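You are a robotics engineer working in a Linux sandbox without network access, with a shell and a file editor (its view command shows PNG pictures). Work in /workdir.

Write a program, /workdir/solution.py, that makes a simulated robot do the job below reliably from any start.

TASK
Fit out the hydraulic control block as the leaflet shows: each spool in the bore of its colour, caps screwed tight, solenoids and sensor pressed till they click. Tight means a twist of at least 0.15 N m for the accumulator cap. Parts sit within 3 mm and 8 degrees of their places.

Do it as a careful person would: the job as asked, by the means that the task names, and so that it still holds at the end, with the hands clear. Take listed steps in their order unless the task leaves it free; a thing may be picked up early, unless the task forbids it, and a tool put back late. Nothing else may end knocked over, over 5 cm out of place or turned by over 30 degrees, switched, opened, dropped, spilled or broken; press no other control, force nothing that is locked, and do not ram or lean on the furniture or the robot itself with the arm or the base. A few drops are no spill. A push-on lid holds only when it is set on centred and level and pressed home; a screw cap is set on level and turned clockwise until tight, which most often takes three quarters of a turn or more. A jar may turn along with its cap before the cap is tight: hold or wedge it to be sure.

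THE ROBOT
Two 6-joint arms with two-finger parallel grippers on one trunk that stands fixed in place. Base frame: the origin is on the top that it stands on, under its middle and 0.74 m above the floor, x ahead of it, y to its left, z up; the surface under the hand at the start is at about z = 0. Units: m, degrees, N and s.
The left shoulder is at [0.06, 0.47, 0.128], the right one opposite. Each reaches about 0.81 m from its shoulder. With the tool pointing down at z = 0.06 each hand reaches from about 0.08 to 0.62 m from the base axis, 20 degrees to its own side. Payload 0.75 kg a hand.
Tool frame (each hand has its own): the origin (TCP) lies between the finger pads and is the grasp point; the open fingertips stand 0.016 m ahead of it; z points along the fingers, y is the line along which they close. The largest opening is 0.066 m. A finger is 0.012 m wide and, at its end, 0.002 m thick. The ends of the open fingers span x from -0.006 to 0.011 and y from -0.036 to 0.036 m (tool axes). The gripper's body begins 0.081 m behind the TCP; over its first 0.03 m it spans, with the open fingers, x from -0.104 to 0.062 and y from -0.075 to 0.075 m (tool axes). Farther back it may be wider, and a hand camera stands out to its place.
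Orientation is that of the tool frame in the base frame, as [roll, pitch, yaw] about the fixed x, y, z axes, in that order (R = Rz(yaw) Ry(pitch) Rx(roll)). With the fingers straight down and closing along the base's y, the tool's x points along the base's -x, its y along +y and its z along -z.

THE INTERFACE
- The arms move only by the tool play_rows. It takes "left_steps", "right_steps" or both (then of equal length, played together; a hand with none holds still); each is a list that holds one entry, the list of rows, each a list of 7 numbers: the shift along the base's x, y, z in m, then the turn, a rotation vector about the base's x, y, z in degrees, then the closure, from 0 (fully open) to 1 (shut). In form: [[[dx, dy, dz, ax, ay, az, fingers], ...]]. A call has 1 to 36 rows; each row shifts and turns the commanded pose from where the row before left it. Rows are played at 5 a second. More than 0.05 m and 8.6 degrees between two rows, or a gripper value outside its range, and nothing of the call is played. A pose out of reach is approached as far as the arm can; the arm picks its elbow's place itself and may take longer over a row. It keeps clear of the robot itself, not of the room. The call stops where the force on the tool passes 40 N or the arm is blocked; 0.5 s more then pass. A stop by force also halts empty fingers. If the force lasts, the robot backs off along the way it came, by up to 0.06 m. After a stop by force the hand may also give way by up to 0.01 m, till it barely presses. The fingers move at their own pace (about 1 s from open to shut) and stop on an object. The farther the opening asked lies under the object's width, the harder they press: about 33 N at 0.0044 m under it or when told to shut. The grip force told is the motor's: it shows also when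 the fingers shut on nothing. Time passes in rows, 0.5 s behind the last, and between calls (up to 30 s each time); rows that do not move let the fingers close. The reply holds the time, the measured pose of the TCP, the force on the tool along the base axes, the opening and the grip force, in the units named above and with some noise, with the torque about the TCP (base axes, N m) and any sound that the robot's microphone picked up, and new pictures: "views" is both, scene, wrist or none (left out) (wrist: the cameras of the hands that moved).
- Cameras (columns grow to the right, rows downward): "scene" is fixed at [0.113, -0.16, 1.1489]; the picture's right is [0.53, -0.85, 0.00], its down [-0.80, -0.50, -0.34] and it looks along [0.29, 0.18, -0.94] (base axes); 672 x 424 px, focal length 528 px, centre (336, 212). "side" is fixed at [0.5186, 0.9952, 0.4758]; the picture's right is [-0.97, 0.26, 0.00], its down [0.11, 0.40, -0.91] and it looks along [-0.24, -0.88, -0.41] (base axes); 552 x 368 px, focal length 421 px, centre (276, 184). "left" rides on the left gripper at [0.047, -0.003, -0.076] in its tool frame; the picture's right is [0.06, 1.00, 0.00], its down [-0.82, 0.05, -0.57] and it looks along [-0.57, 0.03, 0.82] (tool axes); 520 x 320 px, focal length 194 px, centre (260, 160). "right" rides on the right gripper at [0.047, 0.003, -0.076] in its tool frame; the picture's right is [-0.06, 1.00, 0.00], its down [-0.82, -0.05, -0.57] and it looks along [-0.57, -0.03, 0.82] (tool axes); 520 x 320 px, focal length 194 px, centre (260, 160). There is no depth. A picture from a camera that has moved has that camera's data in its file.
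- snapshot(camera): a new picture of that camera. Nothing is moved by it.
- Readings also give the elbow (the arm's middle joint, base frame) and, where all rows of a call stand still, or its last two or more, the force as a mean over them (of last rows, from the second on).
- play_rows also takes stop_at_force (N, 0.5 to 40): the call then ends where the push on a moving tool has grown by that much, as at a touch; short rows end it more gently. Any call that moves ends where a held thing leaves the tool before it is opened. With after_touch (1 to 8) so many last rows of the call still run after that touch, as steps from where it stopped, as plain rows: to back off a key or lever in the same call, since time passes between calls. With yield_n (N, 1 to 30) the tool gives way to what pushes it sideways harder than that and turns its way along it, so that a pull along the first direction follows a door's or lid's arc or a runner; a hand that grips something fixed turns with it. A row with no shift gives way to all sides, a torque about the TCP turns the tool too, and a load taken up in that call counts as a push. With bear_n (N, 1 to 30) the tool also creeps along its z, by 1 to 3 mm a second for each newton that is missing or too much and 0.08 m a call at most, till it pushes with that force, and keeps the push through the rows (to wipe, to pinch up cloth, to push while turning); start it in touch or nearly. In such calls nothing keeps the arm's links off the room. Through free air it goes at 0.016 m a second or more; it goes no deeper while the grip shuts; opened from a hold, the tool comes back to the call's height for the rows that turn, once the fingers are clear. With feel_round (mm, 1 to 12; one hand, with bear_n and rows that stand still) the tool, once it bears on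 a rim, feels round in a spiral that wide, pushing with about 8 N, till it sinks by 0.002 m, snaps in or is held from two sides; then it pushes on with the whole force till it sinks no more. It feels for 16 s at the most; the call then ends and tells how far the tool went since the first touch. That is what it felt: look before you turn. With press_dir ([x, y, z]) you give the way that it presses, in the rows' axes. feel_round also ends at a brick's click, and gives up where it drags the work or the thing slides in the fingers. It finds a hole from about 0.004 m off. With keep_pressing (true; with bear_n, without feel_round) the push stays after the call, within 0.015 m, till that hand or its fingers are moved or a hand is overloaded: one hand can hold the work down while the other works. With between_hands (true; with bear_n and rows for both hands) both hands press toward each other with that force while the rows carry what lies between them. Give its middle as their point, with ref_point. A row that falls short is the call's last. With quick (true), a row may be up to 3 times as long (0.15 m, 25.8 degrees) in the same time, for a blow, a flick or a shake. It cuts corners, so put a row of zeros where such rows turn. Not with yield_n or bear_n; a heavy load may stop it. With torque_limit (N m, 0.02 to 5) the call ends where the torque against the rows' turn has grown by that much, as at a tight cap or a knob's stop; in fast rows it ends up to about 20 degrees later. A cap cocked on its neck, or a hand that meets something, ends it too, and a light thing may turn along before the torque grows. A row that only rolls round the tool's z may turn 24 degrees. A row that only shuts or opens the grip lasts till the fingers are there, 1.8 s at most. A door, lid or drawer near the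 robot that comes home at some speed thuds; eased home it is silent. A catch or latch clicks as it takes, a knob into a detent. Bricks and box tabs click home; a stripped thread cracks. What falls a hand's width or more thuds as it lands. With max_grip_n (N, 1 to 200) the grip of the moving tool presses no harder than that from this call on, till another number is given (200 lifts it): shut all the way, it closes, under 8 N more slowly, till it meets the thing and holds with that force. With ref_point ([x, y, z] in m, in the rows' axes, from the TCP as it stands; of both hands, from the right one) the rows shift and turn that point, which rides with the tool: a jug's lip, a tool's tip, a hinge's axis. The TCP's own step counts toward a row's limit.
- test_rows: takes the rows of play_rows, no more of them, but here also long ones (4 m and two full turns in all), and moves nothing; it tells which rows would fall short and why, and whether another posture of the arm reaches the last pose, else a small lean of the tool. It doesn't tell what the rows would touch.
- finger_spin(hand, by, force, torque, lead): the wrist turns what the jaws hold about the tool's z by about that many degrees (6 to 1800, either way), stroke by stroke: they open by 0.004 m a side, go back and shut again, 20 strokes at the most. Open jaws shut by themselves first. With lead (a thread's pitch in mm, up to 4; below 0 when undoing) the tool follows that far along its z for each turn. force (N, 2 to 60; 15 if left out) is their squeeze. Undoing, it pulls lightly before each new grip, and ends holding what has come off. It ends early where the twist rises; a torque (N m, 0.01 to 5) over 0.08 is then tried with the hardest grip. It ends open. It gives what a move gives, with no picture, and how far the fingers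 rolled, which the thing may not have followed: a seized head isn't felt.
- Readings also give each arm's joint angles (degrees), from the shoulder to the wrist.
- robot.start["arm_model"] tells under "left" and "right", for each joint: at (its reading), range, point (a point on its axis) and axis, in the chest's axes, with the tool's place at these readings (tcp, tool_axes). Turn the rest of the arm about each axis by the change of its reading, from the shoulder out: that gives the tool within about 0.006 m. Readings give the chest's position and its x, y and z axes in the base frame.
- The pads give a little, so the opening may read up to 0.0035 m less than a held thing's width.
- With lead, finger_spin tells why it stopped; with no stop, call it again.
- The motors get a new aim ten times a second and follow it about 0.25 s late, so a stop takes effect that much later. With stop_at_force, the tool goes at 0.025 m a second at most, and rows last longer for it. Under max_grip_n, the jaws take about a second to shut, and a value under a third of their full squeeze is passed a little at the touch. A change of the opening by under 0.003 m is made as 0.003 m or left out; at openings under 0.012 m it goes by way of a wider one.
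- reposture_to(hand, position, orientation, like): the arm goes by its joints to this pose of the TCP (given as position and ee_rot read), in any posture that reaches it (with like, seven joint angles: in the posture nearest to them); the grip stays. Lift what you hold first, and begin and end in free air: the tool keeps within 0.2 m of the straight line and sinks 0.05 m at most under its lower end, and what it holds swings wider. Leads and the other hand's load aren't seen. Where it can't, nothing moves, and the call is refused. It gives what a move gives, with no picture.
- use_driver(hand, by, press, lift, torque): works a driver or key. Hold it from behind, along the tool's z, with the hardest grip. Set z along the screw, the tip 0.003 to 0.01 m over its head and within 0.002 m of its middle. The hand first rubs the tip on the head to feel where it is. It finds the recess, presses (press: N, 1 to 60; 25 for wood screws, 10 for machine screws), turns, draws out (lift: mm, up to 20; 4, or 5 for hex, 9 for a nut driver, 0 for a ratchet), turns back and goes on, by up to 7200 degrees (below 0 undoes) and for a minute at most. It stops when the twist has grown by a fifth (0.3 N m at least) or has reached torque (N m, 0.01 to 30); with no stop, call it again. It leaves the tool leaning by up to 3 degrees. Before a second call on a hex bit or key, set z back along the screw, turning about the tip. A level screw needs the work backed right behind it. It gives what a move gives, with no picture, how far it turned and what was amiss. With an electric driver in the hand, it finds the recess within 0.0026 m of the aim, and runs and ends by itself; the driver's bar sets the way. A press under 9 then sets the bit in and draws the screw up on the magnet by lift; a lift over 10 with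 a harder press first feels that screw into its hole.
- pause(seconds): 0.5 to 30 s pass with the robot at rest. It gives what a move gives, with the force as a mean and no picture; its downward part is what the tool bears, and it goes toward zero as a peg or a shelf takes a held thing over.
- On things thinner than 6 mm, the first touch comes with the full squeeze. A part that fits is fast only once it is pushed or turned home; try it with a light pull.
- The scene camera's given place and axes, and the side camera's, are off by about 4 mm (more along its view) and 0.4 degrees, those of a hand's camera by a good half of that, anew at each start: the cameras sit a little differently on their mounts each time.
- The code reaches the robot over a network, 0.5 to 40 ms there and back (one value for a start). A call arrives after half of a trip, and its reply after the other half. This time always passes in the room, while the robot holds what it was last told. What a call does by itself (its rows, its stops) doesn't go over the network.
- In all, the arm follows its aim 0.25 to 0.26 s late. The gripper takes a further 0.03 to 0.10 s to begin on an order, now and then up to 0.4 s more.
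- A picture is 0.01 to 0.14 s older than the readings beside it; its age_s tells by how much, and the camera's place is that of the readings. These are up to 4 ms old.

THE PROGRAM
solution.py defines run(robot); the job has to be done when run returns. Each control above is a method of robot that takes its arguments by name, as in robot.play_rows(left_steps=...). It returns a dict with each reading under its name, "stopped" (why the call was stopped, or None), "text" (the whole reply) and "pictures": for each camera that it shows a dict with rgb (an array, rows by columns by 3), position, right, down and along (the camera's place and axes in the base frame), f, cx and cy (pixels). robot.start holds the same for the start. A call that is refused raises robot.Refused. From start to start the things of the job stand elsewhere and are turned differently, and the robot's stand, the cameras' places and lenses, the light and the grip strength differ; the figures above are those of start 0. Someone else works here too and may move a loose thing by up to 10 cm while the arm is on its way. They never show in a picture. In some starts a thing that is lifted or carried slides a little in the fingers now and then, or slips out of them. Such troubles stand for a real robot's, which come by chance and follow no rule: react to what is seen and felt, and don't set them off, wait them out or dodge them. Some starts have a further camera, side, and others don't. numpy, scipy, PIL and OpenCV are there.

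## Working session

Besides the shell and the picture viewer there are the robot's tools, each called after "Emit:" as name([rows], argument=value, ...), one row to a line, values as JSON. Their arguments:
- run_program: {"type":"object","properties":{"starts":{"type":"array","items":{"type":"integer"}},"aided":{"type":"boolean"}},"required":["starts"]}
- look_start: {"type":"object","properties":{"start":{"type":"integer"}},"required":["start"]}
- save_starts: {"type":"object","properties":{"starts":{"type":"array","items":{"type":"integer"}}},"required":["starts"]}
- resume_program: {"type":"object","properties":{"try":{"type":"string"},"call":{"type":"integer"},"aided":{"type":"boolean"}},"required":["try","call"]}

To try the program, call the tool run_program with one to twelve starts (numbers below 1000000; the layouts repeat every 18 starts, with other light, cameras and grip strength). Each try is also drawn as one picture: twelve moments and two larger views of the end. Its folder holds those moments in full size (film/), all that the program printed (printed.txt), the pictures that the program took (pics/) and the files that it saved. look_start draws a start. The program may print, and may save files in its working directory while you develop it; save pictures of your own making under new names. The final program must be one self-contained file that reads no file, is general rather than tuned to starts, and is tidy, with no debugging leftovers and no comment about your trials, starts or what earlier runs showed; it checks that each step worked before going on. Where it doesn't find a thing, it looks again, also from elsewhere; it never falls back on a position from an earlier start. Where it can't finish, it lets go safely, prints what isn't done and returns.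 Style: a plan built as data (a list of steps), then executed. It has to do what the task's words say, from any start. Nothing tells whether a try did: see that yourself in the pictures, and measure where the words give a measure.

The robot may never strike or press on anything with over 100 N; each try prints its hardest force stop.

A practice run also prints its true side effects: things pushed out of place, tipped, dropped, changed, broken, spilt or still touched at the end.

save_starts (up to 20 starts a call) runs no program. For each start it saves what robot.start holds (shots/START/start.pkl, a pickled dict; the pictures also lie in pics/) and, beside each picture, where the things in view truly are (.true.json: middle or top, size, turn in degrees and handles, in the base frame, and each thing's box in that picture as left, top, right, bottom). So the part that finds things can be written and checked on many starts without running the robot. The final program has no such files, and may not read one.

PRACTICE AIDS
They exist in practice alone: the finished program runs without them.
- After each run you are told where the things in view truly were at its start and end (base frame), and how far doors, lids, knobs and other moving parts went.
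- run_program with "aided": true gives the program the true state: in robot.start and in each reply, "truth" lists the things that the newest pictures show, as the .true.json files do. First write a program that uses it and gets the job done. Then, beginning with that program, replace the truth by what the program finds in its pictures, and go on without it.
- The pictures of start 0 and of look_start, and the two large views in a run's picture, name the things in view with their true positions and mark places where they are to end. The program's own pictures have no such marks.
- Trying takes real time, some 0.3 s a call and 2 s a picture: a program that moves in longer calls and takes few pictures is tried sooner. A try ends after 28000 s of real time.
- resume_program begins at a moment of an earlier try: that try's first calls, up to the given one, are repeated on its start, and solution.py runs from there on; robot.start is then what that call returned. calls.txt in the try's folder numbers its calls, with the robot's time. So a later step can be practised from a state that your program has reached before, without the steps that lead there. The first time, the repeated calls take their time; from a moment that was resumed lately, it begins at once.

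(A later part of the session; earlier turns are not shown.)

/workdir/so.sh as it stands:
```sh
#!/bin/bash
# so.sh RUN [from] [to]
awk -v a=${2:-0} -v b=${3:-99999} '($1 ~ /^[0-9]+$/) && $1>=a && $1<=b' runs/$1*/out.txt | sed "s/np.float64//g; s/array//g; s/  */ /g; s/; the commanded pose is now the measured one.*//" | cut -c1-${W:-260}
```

```bash
cd /workdir; W=200 ./so.sh 026_start36 225 335; W=200 ./so.sh 026_start43 670 740; W=200 ./so.sh 026_start49 170 240
```

```text
 230 truth True []
 230 == ('put in', 'piston', 'right accumulator') t430 real1138
 236 plan ('left', 'piston', ([138., 285., 9.]), -10.0, (2.4), None)
 241 found piston [138. 285. 8.] z1.00 s0.67
 245 plan ('left', 'piston', ([138., 285., 8.]), -10.0, (2.4), None)
 249 grip: polish [ 0.13 -0.61 -0.12] miss [ 0.33 -0.66 0.38]
 253 held [ 2.47 0. 19.38] -11.9 -> [ 4.32 0. 20.89] -14.9 
 253 doubted
 255 held [ 2.47 0. 19.38] -11.9 -> [-1.11 0.16 17.96] -19.4 
 257 held [-1.11 0.16 17.96] -19.4 -> [ 2.64 -0.12 17.84] -18.2 
 257 enter 0.0 0.0
 259 down 5.0 [-0.05 -0.29 -0.92]
 260 down 5.0 [ 0.31 -0.52 -1. ]
 261 down 5.0 [ 0.36 -0.65 -1.07]
 262 doubted
 264 held [-1.11 0.16 17.96] -19.4 -> [-1.51 0.16 17.98] -19.4 
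 266 held [-1.51 0.16 17.98] -19.4 -> [ 2.2 -0.27 17.63] -19.1 
 266 enter 0.0 0.0
 268 down 5.0 [ 0.17 0.36 -0.52]
 269 down 5.0 [ 0.65 0.51 -1.33]
 270 down 5.0 [ 1. 0.72 -1.52]
 271 TROUBLE the piston didn't go into its bore
 275 held [-1.51 0.16 17.98] -19.4 -> [-0.51 -0.12 21.41] -19.4 
 275 doubted
 277 held [-1.51 0.16 17.98] -19.4 -> [-1.11 0.16 17.96] -19.4 
 279 held [-1.11 0.16 17.96] -19.4 -> [ 0.02 -0.12 21. ] -19.1 
 282 == ('put in', 'piston', 'right accumulator') t542 real1377
 282 plan ('right', 'piston', ([240., -40., 8.]), -10.0, (0.9), None)
 287 found piston [240. -45. 8.] z1.00 s0.71
 287 plan ('right', 'piston', ([240., -45., 8.]), -10.0, (0.9), None)
 291 grip: polish [ 0.05 -0.19 0.38] miss [-0.77 0.22 0.14]
 295 held [ 1.76 -0. 18.79] -12.4 -> [-1.11 -0.23 18.29] -21.4 
 295 doubted
 297 held [ 1.76 -0. 18.79] -12.4 -> [ 2.11 0.27 19.18] -16.9 
 299 held [ 2.11 0.27 19.18] -16.9 -> [-1.01 -0.34 17.91] -20.2 
 299 enter 0.0 0.0
 301 down 5.0 [ 0.35 -0.63 -3.08]
 302 down 5.0 [ 0.31 -0.81 -4.89]
 303 down 8.1 [ 0.31 -0.81 -5.09]
 304 down 8.1 [ 0.58 -0.75 -6.6 ]
 310 truth False []
 317 found 
 317 on top [] []
 317 == ('put in', 'cap', 'left accumulator') t632 real1500
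 317 plan ('left', 'cap', ([512., 16., 10.]), 20.0, (2.2), None)
 323 found cap [512. 16. 9.] z1.00 s0.80
 323 plan ('left', 'cap', ([512., 16., 9.]), -30.0, (2.0), None)
 328 grip: polish [-0.15 -0.34 0.05] miss [-0.12 -0.25 1.53]
 329 miss [ 0.38 -0.35 1.52]
 333 held [-0.72 0. 17.31] -30.0 -> [-0.6 -0.16 17.37] -30.3 
 333 enter 0.0 0.0
 672 held [10.4 -0.21 14.58] -21.4 -> [10.66 0.02 14.89] -21.7 
 672 enter -4.0 0.0
 678 down 5.0 [-1.71 2.8 -1.83]
 679 down 5.0 [-1.61 2.7 -1.93]
 680 down 5.0 [-2.55 3.59 -3.1 ]
 683 held [10.4 -0.21 14.58] -21.4 -> [11.53 0.29 14.14] -21.7 
 683 enter 4.0 0.0
 688 down 5.0 [ 3.44 -2.73 -3.56]
 689 down 9.3 [ 2.51 -1.87 -4.18]
 690 down 9.3 [ 1.5 -0.5 -5.89]
 691 down 9.3 [ 0.68 0.81 -8.57]
 693 TROUBLE the green spool has stuck in the mouth of its bore
 697 held [10.4 -0.21 14.58] -21.4 -> [10.2 -0.09 14.51] -16.9 
 700 == ('put in', 'green spool', 'green') t1364 real2616
 700 plan ('left', 'green spool', ([360., 160., 17.]), -20.0, (0.2), None)
 705 found green spool [363. 152. 7.] z0.01 s0.82
 705 plan ('left', 'green spool', ([363., 152., 7.]), -60.0, (11.5), None)
 709 grip: polish [-0.36 -0.13 -0.83] miss [ 0.36 -0.76 0.98]
 714 held [ 2.41 0. 15.26] -60.4 -> [ 2.61 0. 15.35] -59.5 
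 714 enter 0.0 0.0
 718 down 5.0 [-0.42 -0.11 -2.16]
 719 down 5.0 [-1.13 0.64 -7.47]
 720 down 10.4 [-1.07 0.5 -9.64]
 726 truth True []
 726 == ('put in', 'blue spool', 'blue') t1433 real2721
 726 plan ('left', 'blue spool', ([323., 239., 17.]), -20.0, (0.2), None)
 731 found blue spool [323. 238. 17.] z1.00 s0.86
 731 plan ('left', 'blue spool', ([323., 238., 17.]), -20.0, (0.2), None)
 735 grip: polish [ 0.17 0.49 -1.34] miss [ 0.82 -0.64 -0.12]
 739 held [ 2.63 -0. 17.5 ] -20.5 -> [ 3.14 -0.43 16.85] -20.5 
 739 enter 0.0 0.0
 170 truth True []
 170 == ('put in', 'piston', 'left accumulator') t339 real958
 170 plan ('left', 'piston', ([487., 228., 8.]), -10.0, (0.3), None)
 175 found piston [488. 228. 8.] z1.00 s0.80
 175 plan ('left', 'piston', ([488., 228., 8.]), -10.0, (0.3), None)
 179 grip: polish [ 0.47 -0.61 -0.39] miss [-0.5 0.48 1.36]
 183 held [ 0.86 -0. 20.26] -11.8 -> [ 3.9 -0.27 22.01] -17.2 
 183 doubted
 185 held [ 0.86 -0. 20.26] -11.8 -> [ 2.04 0. 19.95] -18.7 
 187 held [ 2.04 0. 19.95] -18.7 -> [ 0.49 0.16 20.08] -19.6 
 187 enter 0.0 0.0
 189 down 5.0 [-0.12 0.13 -2.19]
 190 down 5.0 [ 0.78 0.18 -4.06]
 191 down 8.6 [ 0.56 0.15 -6.4 ]
 192 down 8.6 [ 0.7 0.41 -8.25]
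 194 TROUBLE the piston has stuck in the mouth of its bore
 198 held [ 2.04 0. 19.95] -18.7 -> [ 0.03 0. 20.07] -19.6 
 201 == ('put in', 'piston', 'left accumulator') t412 real1106
 201 plan ('left', 'piston', ([240., 140., 8.]), -10.0, (0.3), None)
 206 found piston [241. 139. 8.] z1.00 s0.62
 206 plan ('left', 'piston', ([241., 139., 8.]), -10.0, (0.3), None)
 210 grip: polish [-0.05 -0.65 0.06] miss [0.26 0.44 0.5 ]
 214 held [ 1.52 -0. 19.24] -13.6 -> [ 1.05 0. 20.34] -20.5 
 214 doubted
 216 held [ 1.52 -0. 19.24] -13.6 -> [ 2.8 -0.12 19.66] -18.1 
 218 held [ 2.8 -0.12 19.66] -18.1 -> [ 4.27 -0.46 20.15] -18.4 
 218 enter 0.0 0.0
 223 down 5.0 [ 0.26 0.76 -2.88]
 224 down 5.0 [ 0.63 0.49 -3.46]
 225 down 8.2 [ 0.65 0.59 -6.49]
 231 truth True []
 231 == ('put in', 'piston', 'right accumulator') t473 real1237
 231 plan ('left', 'piston', ([298., 561., 8.]), -10.0, (0.9), None)
 236 found piston [297. 560. 8.] z1.00 s0.65
 236 plan ('left', 'piston', ([297., 560., 8.]), -10.0, (0.9), None)
 240 grip: polish [ 0.66 1.21 -0.46] miss [1.28 0.67 0.07]
```

```bash
cd /workdir; cat t_ent.py; python3 t_ent.py 026 | cut -c1-250; W=200 ./so.sh 026_start43 585 672
```

```text
import sys,glob,re,collections
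tot=collections.Counter();bad=collections.Counter()
for f in sorted(glob.glob(f'runs/{sys.argv[1]}_start*/out.txt')):
    step=None;att=[];L=open(f).read().splitlines()+['0 == (0,0,0)']
    for l in L:
        w=l.split()
        if len(w)<2: continue
        if w[1]=='==':
            if step and step[0]=='put in' and att:
                k=step[1].split()[-1] if 'spool' in step[1] else step[1];tot[k]+=1
                n=[a for a in att if a]
                if len(n)>1 or any(len(a)>4 for a in n):
                    bad[k]+=len(n)>1;print(f[5:-8],c0,step[1:],arm,' || '.join(' '.join('%s:%s'%x for x in a) for a in n)[:330])
            step=eval(l[l.index('('):l.index(')')+1]);att=[];c0=w[0]
        if w[1]=='plan' and w[2]!='None': arm=w[2][2]+' '+re.findall(r'\]\), (\S+),',l.replace('np.float64',''))[0]
        if w[1] in('held','enter'): att.append([])
        if w[1]=='down': att[-1].append((w[2][:-2],','.join('%.1f'%float(x) for x in l[l.index('[')+1:l.index(']')].split())))
print(tot,bad)
026_start36 168 ('piston', 'left accumulator') l -10.0 5:0.8,-0.3,-2.0 5:1.2,-0.3,-2.0 5:1.3,-0.3,-2.6 || 5:0.8,0.2,-1.6 5:1.3,-0.4,-2.5 5:2.0,-1.1,-3.2 7:2.6,-1.6,-3.7 7:2.8,-2.0,-3.9 7:3.6,-2.6,-6.9
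026_start36 230 ('piston', 'right accumulator') l -10.0 5:-0.1,-0.3,-0.9 5:0.3,-0.5,-1.0 5:0.4,-0.7,-1.1 || 5:0.2,0.4,-0.5 5:0.7,0.5,-1.3 5:1.0,0.7,-1.5
026_start36 832 ('strainer', 'strainer') r -30.0 5:0.5,-0.1,-2.4 5:0.7,0.0,-2.6 5:1.0,-0.2,-5.9 11:1.1,-0.1,-7.7 11:1.3,-0.1,-11.1
026_start37 589 ('blue spool', 'blue') r -38.0 5:0.4,-0.3,-1.2 5:0.8,-1.0,-3.1 5:1.4,-1.3,-6.4 11:1.1,-1.1,-7.5 11:1.1,-1.2,-10.1
026_start37 619 ('gold spool', 'gold') r -20.0 5:-0.5,0.1,-1.4 5:-0.2,0.6,-1.5 5:0.0,1.1,-1.5 || 5:-0.5,0.3,0.1 5:-0.1,0.4,-0.7 5:0.1,0.5,-0.8 || 5:1.2,-0.5,-0.7 5:1.3,-0.5,-0.5 5:1.5,-0.4,-0.6 || 5:-1.7,1.6,-2.8 5:-2.4,1.8,-5.8 11:-2.5,1.9,-10.0
026_start37 706 ('solenoid', 'green') r -30.0 7:-0.3,-0.1,-3.5 7:-0.2,-0.1,-3.7 7:-0.4,-0.5,-3.7 || 7:-0.7,-0.6,-6.7
026_start41 379 ('valve spring', 'green') l -10.0 5:0.8,-1.7,-0.6 5:0.9,-1.9,-0.6 5:1.1,-2.0,-0.6 || 5:0.1,-0.4,-3.5 10:-0.5,-0.3,-9.9
026_start41 497 ('red spool', 'red') l -20.0 5:1.1,-1.1,-0.1 5:1.2,-1.2,-0.1 5:1.3,-1.2,-0.2 || 5:0.9,-1.0,-0.8 5:0.9,-1.0,-0.8 5:1.0,-1.1,-0.7 || 5:-0.5,0.1,-2.4 5:-0.4,0.8,-8.6 11:-0.8,0.5,-9.9
026_start41 803 ('strainer', 'strainer') r -20.0 5:-0.0,0.3,-1.1 5:0.1,0.3,-0.8 5:0.5,-0.5,-7.1 11:0.5,-0.1,-8.5 11:0.4,0.1,-11.6
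026_start43 548 ('green spool', 'green') l -20.0 5:1.1,-0.9,-0.6 5:0.8,-0.3,-1.2 5:-0.1,0.3,-2.6 || 5:0.1,0.2,-1.1 5:-0.1,0.6,-1.4 5:-0.6,0.9,-1.8 || 5:-0.5,0.5,-1.7 5:-1.1,0.8,-2.0 5:-1.4,1.2,-2.4 || 5:1.1,-1.4,-1.5 5:0.9,-1.6,-1.6 5:0.8,-1.4,-2.1 |
026_start43 808 ('solenoid', 'green') l -45.0 7:0.5,-0.0,-0.5 7:-0.2,0.1,-0.7 7:-1.4,0.5,-1.3 || 7:2.1,-0.0,-1.9 7:1.3,0.1,-2.2 7:-0.1,-0.1,-2.6 || 7:-1.8,0.2,-4.7 7:-2.5,0.5,-8.6
026_start43 918 ('solenoid', 'gold') r -60.0 7:0.2,0.9,-3.5 7:-0.2,1.2,-3.7 7:-0.2,1.3,-3.6 || 7:0.4,0.4,-3.7 7:0.2,0.5,-3.6 7:-0.2,-0.2,-7.7
026_start43 1014 ('sensor', 'sensor') l -45.0 5:0.8,0.9,-2.2 5:0.9,1.2,-5.7 13:0.6,1.0,-11.1 13:0.7,0.1,-11.1 13:0.6,-0.4,-11.2 || 5:0.8,0.3,-3.8 13:0.6,0.3,-8.8 13:0.6,0.2,-9.0 13:0.8,-0.6,-9.8 || 5:0.7,-1.6,-5.0 13:0.6,-1.5,-7.2 13:0.9,-1.9,-7.4 13
026_start44 422 ('valve spring', 'green') r -38.0 5:0.2,0.3,-0.7 5:0.2,0.3,-0.8 5:0.1,0.2,-0.9 || 5:0.4,-0.1,-1.0 5:0.3,0.1,-1.0 5:-0.4,0.1,-1.8 || 5:-1.6,0.9,-0.7 5:-1.4,0.5,-1.5 5:-1.3,0.4,-1.6 || 5:1.3,-0.5,0.2 5:1.6,-0.1,0.1 5:1.4,0.2,-0.2 || 5:1
026_start44 496 ('valve spring', 'blue') r -30.0 5:0.8,0.3,-0.9 5:0.5,0.4,-1.3 5:0.1,0.4,-1.7 || 5:0.5,0.7,-1.3 5:-0.1,0.4,-1.9 5:-0.3,0.3,-2.0 || 5:-1.0,0.4,-2.2 5:-0.7,0.4,-1.9 5:-1.4,-0.3,-8.4 9:-1.9,-0.5,-9.8
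026_start44 588 ('red spool', 'red') r -20.0 5:-0.6,0.0,-1.8 5:-0.6,-0.1,-2.0 5:-0.7,-0.3,-2.2 || 5:-0.1,0.3,-1.6 5:-0.1,0.2,-1.7 5:-0.3,-0.1,-2.1 || 5:0.3,1.0,-0.8 5:0.2,1.0,-0.9 5:-0.1,0.7,-0.8 || 5:1.0,-1.3,-1.2 5:0.6,-1.0,-1.7 5:-0.1,-0.9,-2.4 ||
026_start44 662 ('green spool', 'green') l -30.0 5:-0.1,0.7,-2.1 5:0.0,-0.1,-2.6 5:-0.3,-0.6,-6.3 11:-0.2,-0.4,-8.9 11:-0.3,-0.3,-12.3
026_start44 733 ('gold spool', 'gold') r -45.0 5:1.6,0.4,-0.9 5:1.5,0.7,-0.9 5:1.5,0.8,-0.9 || 5:1.4,0.7,-0.1 5:1.4,0.9,-0.0 5:1.3,1.3,-0.1 || 5:-0.6,0.7,-0.9 5:-0.6,0.7,-1.0 5:-0.9,-0.4,-1.8 || 5:2.2,-0.6,-0.0 5:2.3,-0.1,-0.1 5:2.2,0.1,-0.0 || 5:1.7
026_start44 881 ('solenoid', 'blue') r -60.0 7:1.0,0.1,-1.3 7:-0.4,0.0,-2.8 7:-0.9,-0.1,-3.0 || 7:0.3,-0.2,-2.7 7:-0.8,-0.3,-3.7 7:-1.4,-0.8,-8.2
026_start45 394 ('valve spring', 'red') l -20.0 5:0.6,-1.1,-1.3 5:0.6,-1.2,-1.3 5:1.2,-1.6,-0.1 || 5:0.4,-0.3,-0.2 5:0.9,-0.5,-1.5 5:0.4,-0.6,-1.8 || 5:-0.6,-1.4,-1.2 5:-0.4,-1.7,-1.4 5:-0.4,-1.6,-1.6 || 5:0.3,0.1,-3.9 8:-0.5,-0.3,-6.3 8:0.1,-0.0,-8.
026_start45 577 ('valve spring', 'green') l -20.0 5:0.7,-1.2,0.1 5:0.2,-1.4,-0.4 5:-0.7,-1.5,-1.4 || 5:0.4,0.0,-2.0 5:0.5,-0.0,-4.8 9:0.3,-0.2,-6.3 9:0.5,-0.2,-8.3
026_start45 684 ('red spool', 'red') l -20.0 5:0.2,-0.1,-2.4 5:0.2,-0.6,-2.4 5:0.2,-0.6,-2.6 || 5:-0.3,0.7,-4.7 11:-0.7,0.7,-7.8 11:-0.5,0.2,-10.8
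026_start45 825 ('solenoid', 'green') r -60.0 7:-0.2,1.0,-1.1 7:-0.9,1.4,-1.6 7:-1.2,1.0,-1.4 || 7:-0.8,0.5,-2.7 7:-1.3,0.5,-6.8
026_start46 733 ('gold spool', 'gold') l -10.0 5:0.2,-0.0,-1.1 5:0.2,-0.0,-1.4 5:-0.5,0.3,-2.4 || 5:-0.1,-0.4,-3.2 5:-0.2,-0.1,-6.2 11:-0.1,0.1,-9.5
026_start46 910 ('solenoid', 'gold') l -52.0 7:0.3,0.1,-2.5 7:-0.1,0.1,-2.9 7:-0.8,0.4,-3.5 || 7:-0.6,0.2,-4.2 7:-0.8,0.3,-4.4 7:-1.0,0.8,-8.5
026_start46 996 ('sensor', 'sensor') l -45.0 5:0.7,0.3,-3.8 13:0.7,-1.4,-3.7 13:0.3,-1.1,-10.9 13:0.2,-1.4,-11.2 || 5:0.2,0.3,-3.8 13:-0.3,0.0,-10.6 13:-0.2,0.2,-13.2
026_start47 371 ('valve spring', 'red') l -20.0 5:2.8,-1.4,0.2 5:3.0,-1.8,0.4 5:3.3,-2.1,0.2 || 5:2.5,-1.9,0.5 5:2.7,-2.4,0.5 5:3.0,-2.8,0.5 || 5:1.3,-2.6,0.5 5:1.6,-3.0,0.5 5:1.7,-3.3,0.7 || 5:2.6,-0.1,0.8 5:3.2,-0.8,0.6 5:3.6,-1.3,0.7 || 5:-0.9,0.8
026_start47 650 ('red spool', 'red') l -20.0 5:2.3,-1.2,-0.8 5:2.7,-1.8,-0.8 5:3.7,-2.2,-1.0 || 5:1.1,-1.0,-0.7 5:0.7,-0.5,-2.3 5:0.2,-0.1,-2.7 || 5:0.2,-1.6,-1.5 5:-0.0,-1.0,-2.1 5:-0.1,-0.5,-2.6 || 5:2.0,0.9,-0.8 5:0.6,0.2,-2.5 5:-0.0,0.0,-10.1 11:
026_start47 711 ('green spool', 'green') l -20.0 5:0.5,-0.3,-1.9 5:0.3,-0.0,-2.0 5:0.0,-0.3,-2.3 || 5:0.9,-0.0,-1.8 5:0.6,-0.1,-2.1 5:-0.1,-0.1,-9.3 11:-0.1,0.5,-11.0
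026_start47 800 ('solenoid', 'red') l -60.0 7:0.6,-0.6,-1.8 7:0.7,-0.7,-1.8 7:0.2,-0.7,-2.0 || 7:0.4,-0.8,-3.5 7:0.3,-0.8,-3.7 7:0.1,-0.8,-3.7 || 7:0.3,-1.0,-3.2 7:0.2,-1.0,-3.2 7:0.2,-1.0,-3.2 || 7:4.0,0.2,-1.6 7:4.1,-0.1,-1.7 7:4.3,-0.4,-1.4 || 7:-
026_start49 515 ('green spool', 'green') l -10.0 5:0.2,-0.5,-2.7 5:0.0,-0.7,-2.8 5:-0.3,-0.5,-8.5 11:-0.1,-0.5,-8.9 11:-0.5,-0.1,-12.9
026_start50 698 ('blue spool', 'blue') l -30.0 5:-0.0,-0.3,-2.9 5:-0.3,0.3,-3.6 11:-0.5,0.4,-8.4 11:-0.7,0.7,-8.2 11:-0.5,0.8,-11.9
026_start51 346 ('valve spring', 'red') l -20.0 5:0.6,-1.7,-1.0 5:0.6,-2.2,1.1 5:0.7,-2.4,-0.8 || 5:0.9,-1.6,-0.7 5:0.9,-1.5,-0.7 5:1.0,-1.4,-0.9 || 5:0.3,-4.2,0.6 5:0.3,-5.2,0.4 5:0.4,-6.2,0.6 || 5:1.4,-0.8,-1.0 5:1.6,-1.3,-0.6 5:1.4,-1.3,-0.6 || 5:
026_start51 625 ('green spool', 'green') l -20.0 5:0.3,-1.4,-1.5 5:0.4,-1.5,-1.5 5:-0.1,-2.1,-1.7 || 5:0.1,-0.8,-1.2 5:0.4,-1.3,-1.6 5:0.4,-1.6,-0.5 || 5:0.5,-2.0,-1.1 5:0.9,-2.2,-0.7 5:0.9,-2.3,-0.8 || 5:0.9,-0.7,-1.9 5:0.9,-0.8,-1.9 5:0.8,-1.1,-1.7
026_start51 761 ('blue spool', 'blue') l -30.0 5:0.3,-1.3,-2.1 5:0.7,-1.6,-1.9 5:0.7,-1.7,-1.7 || 5:0.2,-0.7,-2.5 5:0.2,-0.7,-2.4 5:0.6,-1.2,-2.1 || 5:0.4,-2.5,-1.2 5:0.5,-2.5,-1.1 5:1.1,-3.5,1.1 || 5:1.1,-0.5,-0.3 5:0.9,-1.2,-2.1 5:0.8,-1.7,-1.9 || 
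026_start52 532 ('green spool', 'green') r -10.0 5:0.1,0.5,-2.1 5:-0.0,0.2,-2.5 5:-0.7,-0.5,-8.4 11:-0.5,-0.6,-9.0 11:-0.1,-0.1,-10.4
026_start52 614 ('solenoid', 'red') r -38.0 7:-0.6,0.5,-4.0 7:-0.8,0.5,-4.1 7:-0.7,0.5,-4.2 || 7:-0.3,-0.4,-8.9
Counter({'spool': 49, 'valve spring': 48, 'solenoid': 48, 'piston': 26, 'accumulator spring': 24, 'cap': 24, 'strainer': 12, 'sensor': 12}) Counter({'spool': 11, 'solenoid': 8, 'valve spring': 7, 'piston': 2, 'sensor': 2, 'strainer': 0})
 586 down 5.0 [-0.49 0.46 -1.67]
 587 down 5.0 [-1.06 0.82 -2.01]
 588 down 5.0 [-1.37 1.22 -2.44]
 591 held [ 3.97 -0.16 14.91] -20.8 -> [ 4.79 0.07 16.36] -21.1 
 591 enter 1.5 0.0
 594 down 5.0 [ 1.11 -1.36 -1.54]
 595 down 5.0 [ 0.94 -1.6 -1.58]
 596 down 5.0 [ 0.84 -1.41 -2.1 ]
 599 held [ 3.97 -0.16 14.91] -20.8 -> [ 5.01 -0.16 16.02] -21.4 
 599 enter 0.0 1.5
 604 down 5.0 [ 1.39 0.99 -1.83]
 605 down 5.0 [ 1.22 1.06 -1.88]
 606 down 5.0 [ 0.55 0.72 -2.41]
 609 held [ 3.97 -0.16 14.91] -20.8 -> [ 5.29 -0.54 15.93] -21.1 
 609 enter 0.0 -1.5
 613 down 5.0 [-1.05 -0.99 -1.89]
 614 down 5.0 [-0.77 -0.8 -2.53]
 615 down 5.0 [-1. 0.3 -3.01]
 616 doubted
 618 held [ 3.97 -0.16 14.91] -20.8 -> [ 6.26 0.07 15.26] -21.1 
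 620 held [ 6.26 0.07 15.26] -21.1 -> [ 5.82 0.07 16.16] -21.1 
 620 enter 0.0 0.0
 623 down 5.0 [ 0.22 -0.6 -1.98]
 624 down 5.0 [ 0.09 -0.56 -2.05]
 625 down 5.0 [-0.42 0.1 -2.33]
 628 held [ 6.26 0.07 15.26] -21.1 -> [ 6.23 -0.09 15.9 ] -21.4 
 628 enter -2.0 1.2
 632 down 5.0 [-0.12 2.09 -2.03]
 633 down 5.0 [-0.35 2.13 -2.2 ]
 634 down 5.0 [-1.14 2.2 -2.88]
 637 held [ 6.26 0.07 15.26] -21.1 -> [ 6.48 -0.27 16.21] -21.4 
 637 enter 2.0 -1.2
 642 down 5.0 [ 1.37 -2.5 -1.72]
 643 down 5.0 [ 1.44 -2.46 -1.79]
 644 down 5.0 [ 1.6 -2.36 -1.94]
 647 held [ 6.26 0.07 15.26] -21.1 -> [ 6.54 -0.21 16.24] -21.1 
 647 enter -2.0 -1.2
 651 down 5.0 [-1.77 1.49 -2.67]
 652 down 5.0 [-1.82 1.71 -2.84]
 653 down 5.0 [-2.28 2.45 -3.25]
 654 down 11.0 [-3.58 4.29 -5.16]
 655 down 11.0 [-4.5 5.79 -6.01]
 656 down 11.0 [-5.72 6.88 -7.16]
 659 held [ 6.26 0.07 15.26] -21.1 -> [10.68 0.07 14.26] -21.1 
 659 doubted
 661 held [ 6.26 0.07 15.26] -21.1 -> [10.4 -0.21 14.58] -21.4 
 663 held [10.4 -0.21 14.58] -21.4 -> [10.4 -0.21 14.58] -21.4 
 663 enter 2.0 1.2
 667 down 5.0 [ 2.87 -0.72 -1.45]
 668 down 5.0 [ 2.87 -0.82 -1.54]
 669 down 5.0 [ 2.67 -0.47 -1.8 ]
 672 held [10.4 -0.21 14.58] -21.4 -> [10.66 0.02 14.89] -21.7 
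 672 enter -4.0 0.0
```

```bash
cd /workdir; cp -r src src_026; cat ed.py; grep -n "# dev$" src/*.py | cut -c1-110 | head -50; echo; for f in src/*.py; do awk -v f=$f 'length>120 && $0 !~ /# dev$/ {print f":"NR": "$0}' $f; done
```

```text
def edit(p,*pairs):
    s=open(p).read()
    for a,b in pairs:
        assert s.count(a)==1,(p,a,s.count(a))
        s=s.replace(a,b)
    open(p,'w').write(s)
def between(p,a,b):
    s=open(p).read();i=s.index(a);return s[i:s.index(b,i)] if b else s[i:]
src/a_geom.py:2:import time  # dev
src/j_cell.py:166:            P('cal', self.block, len(fixes), misses)  # dev
src/j_cell.py:201:        P('   found', '; '.join('%s %s z%.2f s%.2f' % (p.kind.name, (p.centre * 1e3).round()
src/j_cell.py:204:            P('   on top', [((p.centre * 1e3).round(1), p.axis, round(f)) for p, f in fits],
src/k_job.py:67:            P('  plan', move and (move.take.arm.hand, move.part.kind.name, (move.part.centre *
src/k_job.py:132:            P('  NOT THERE')  # dev
src/k_job.py:137:        P('  grip: polish', (exact.centre - part.centre) * 1e3, 'miss', (arm.pose[0] - goal[0
src/k_job.py:141:            P('   miss', (arm.pose[0] - goal[0]) * 1e3)  # dev
src/k_job.py:150:            P('  NO HOLD', arm.gap)  # dev
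src/k_job.py:162:        P('  held', arm.load.centre * 1e3, lean_of(arm.load), '->', seen.centre * 1e3, lean_o
src/k_job.py:170:            P('  doubted')  # dev
src/k_job.py:215:                P('   down %.1f' % (goal * 1e3), (arm.place(foot) - mouth) * 1e3)  # dev
src/k_job.py:230:            P('  after', arm.gap) if arm.gap > 0.001 else 0  # dev
src/k_job.py:245:            P('  enter', forth * 1e3, aside * 1e3)  # dev
src/k_job.py:252:                P('  truth', clear, truth_near(arm, mouth))  # dev
src/k_job.py:291:        P('    twist', np.array(twists))  # dev
src/k_job.py:304:            P('  stroke', (arm.pose[0] - stance.position) * 1e3, arm.gap)  # dev
src/k_job.py:312:                    P('  truth', truth_near(arm, self.cell.mouth(bore)))  # dev
src/k_job.py:318:                P('    rolled to %.0f' % (arm.joints[5] * arm.kinematics.signs[5] / DEG), (ar
src/k_job.py:336:            P('  press', force, arm.hand, lean_of(stance.held), (arm.place(tip) - top) * 1e3,
src/k_job.py:356:                P('  lost at', self.lost.centre * 1e3)  # dev
src/k_job.py:382:                checkpoint(self)  # dev
src/k_job.py:387:                P('TROUBLE', trouble)  # dev
src/k_job.py:400:                P('TROUBLE in recovery', further)  # dev

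src/c_calib.py:7:     The errors are the joints' offsets, the shift and turn of the camera's mount, and the shift and tilt of the arm's foot."""
src/c_calib.py:8:     SPREAD = np.array([2.5 * DEG] * 6 + [2.5 * MM] * 3 + [0.25 * DEG] * 3 + [3 * MM, 3 * MM, 1.2 * MM] + [0.35 * DEG] * 2)
src/d_arm.py:243:         ends = [min(margin, room - 0.3 * abs(room) - MM) for room in (self.room(q, shape, solids) for q in (start, goal))]
src/e_parts.py:9:     sight ends `seat` deep. `ends` is the colour in which its upper faces mirror the light, and one that `lies` is no good at standing."""
src/e_parts.py:59:     Kind("cap", 11.5 * MM, 2 * MM, ((6, 11, "steel"), (13.3, 15, "grey"), (0.7, 14.3, "grey")), seat=6.5 * MM, ends="pale"),
src/e_parts.py:131:         return np.vstack([(ring * s.half[0] + end * s.half * UP) @ s.axes.T + s.centre for s in self.solids() for end in (-1, 1)])
src/f_colour.py:5: LABELS = ("hidden", "bench", "tray", "white", "grey", "rough", "black", "red", "orange", "gold", "green", "teal", "blue")
src/g_bench.py:24:     count, index = cv2.connectedComponents(cv2.morphologyEx(mask.astype(np.uint8), cv2.MORPH_OPEN, np.ones((width, width))))
src/g_bench.py:56:     paper = (labels > BENCH) & (labels <= BLACK) & (np.abs(points[..., 1] - block[1]) < 0.42) & (points[..., 0] < block[0] + 0.35)
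src/g_bench.py:78:         solids += [Solid.standing(x, y, 0, (0.112, 0.112), 0.02, 0.1), Solid.standing(x, y, 0, (0.07, 0.07), 0.16, 0.07)]
src/h_find.py:38:     """Leaves labels only for what lies on the block. That shows by its edges, as the top is smooth but for bores and rings."""
src/h_find.py:81:             points = np.vstack([rays[face] * far[face, None], rays[rim] * (outer[rim, None] + 4 * MM / np.linalg.norm(sight))])
src/h_find.py:108:     return max(Template(replace(part, kind=replace(part.kind, ends=ends)), [view]).score()[1] for ends in (None, "glare")) > 0.2
src/h_find.py:126:         value = template.worth(tries[:, :3], turns) - doubt(template.part.centre + tries[:, :3], turns @ template.part.axis)
src/h_find.py:166:     for view in sorted((v for v in views if shown[v] > 0.4), key=lambda v: np.linalg.norm(v.position - point) / shown[v]):
src/h_find.py:218:             if np.max([MATCH[colour] for colour in kind.colours], 0)[WHITE:] @ votes[WHITE:] > 0.4 * votes[WHITE:].sum():
src/h_find.py:280:             total += sample(sharp, np.stack([columns, np.broadcast_to(np.arange(len(points)), columns.shape)], -1)).mean(1)
src/h_find.py:293:     """The pose that the edges show of a part on the block, however it lies near the given place, and how well they fit."""
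src/h_find.py:294:     starts = (Part.resting(part.kind, *part.centre[:2], axis, BLOCK_TOP) for axes in part.kind.resting_axes for axis in axes)
src/h_find.py:295:     fits = sorted((edge_fit(start, views, 8 * MM, np.array([0, -3, -7]) * MM) for start in starts), key=lambda fit: -fit[0])
src/h_find.py:297:     fits = [edge_fit(refine(start, Edges, views, doubt, MM, turn), views) for _, start in fits[:3] for turn in (3 * DEG, 12 * DEG)]
src/h_find.py:316:         ways.append(refine(replace(part, axis=-part.axis), Template, views, resting_doubt(part, ledges), 3 * MM, 4 * DEG))
src/h_find.py:318:         slants = (Part.resting(part.kind, *part.centre[:2], unit(UP + 0.45 * heading(a))) for a in np.arange(0, 360, 30) * DEG)
src/h_find.py:332:     spans = np.arange(-7, 7.1, 0.7) * MM, np.array([-0.5, 0, 0.5]) * MM, np.arange(-8, 8.1, 2) * MM, np.arange(-27, 28, 3) * DEG
src/h_find.py:339:         doubt = ((centres[:, 1] / (0.6 * MM)) ** 2 + 2 * surprise(across, 1.5 * MM) + (along / np.maximum(MM, 0.7 * across)) ** 2
src/i_plan.py:24:         inside = self.arm.radius(self.arm.kinematics.forward(self.arm.calibration.joints(self.position, self.axes))[0]) < FOOT_ZONE[0]
src/i_plan.py:37:         return not self.outward.any() or self.arm.admits([tight.posture(APPROACH * share) for share in (1, 0.5, 0, 0.5, 1)])
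src/i_plan.py:102:     """The stances that take a lying part by its ends, deeply or just by their upper halves, to get it out of a narrow place."""
src/i_plan.py:171:         return cheapest(Move(part, take, take.cost + self.entry_cost(take)) for take in options if self.entry_cost(take) < np.inf)
src/i_plan.py:179:         for number, spot in enumerate(resting_places(self.kind, self.arms, solids, self.mouth * [0.8, 0.5, 0])[:60] if options else ()):
src/j_cell.py:56:             options.append((q, eye, strain(q, axes) + distance / 0.03 + (-4 if ground_under(point) else 3) * unit(eye - point)[2]))
src/j_cell.py:102:         way = arm.route(q, shape, solids, self.clutter, self.margin) or arm.route(q, shape, solids, self.clutter, self.margin / 2)
src/j_cell.py:149:                 postures = (arm.solve(np.array([x, 0.3 * arm.kinematics.shoulder[1], 0.27]), tool_axes(0)) for x in (0.2, 0.35))
src/j_cell.py:192:         """Takes the loose parts between two corners, on the bench or on the block, from these views. Returns those found."""
src/j_cell.py:210:         """Looks closely round a point of the bench for any parts, or of the block for one of a kind. Returns those found."""
src/j_cell.py:213:         self.close_ups = self.tour(arm, lookouts(arm, point, self.solids(), self.clutter, count + (ground > 0), distances))
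src/j_cell.py:216:         return self.update(self.close_ups, point[:2] - reach, point[:2] + reach, ground, kinds) if self.close_ups else []
src/j_cell.py:219:         views = [view for arm in self.arms for view in self.tour(arm, bench_tour(arm, self.solids() + [CLUTTER], swing))]
src/k_job.py:83:         pairs = [(np.linalg.norm(part.centre - other.centre), other) for part in parts for other in others if other is not part]
src/k_job.py:110:                     lambda: cell.inspect(cell.nearest_arm(spot), spot + UP * 0.01, WIDE, 5, kind), lambda: cell.survey(0))
src/k_job.py:186:         for rest in [rest] * (rest is not None) + [Part.resting(kind, *spot[:2], axis) for axis in axes for spot in spots]:
src/k_job.py:295:         """Turns a cap in long strokes of the wrist till it resists, and then tries with a new grip whether it is tight."""
src/k_job.py:324:         """Presses on a part with the shut fingertips, harder and harder, till `done` says so of their height over its seat."""
```

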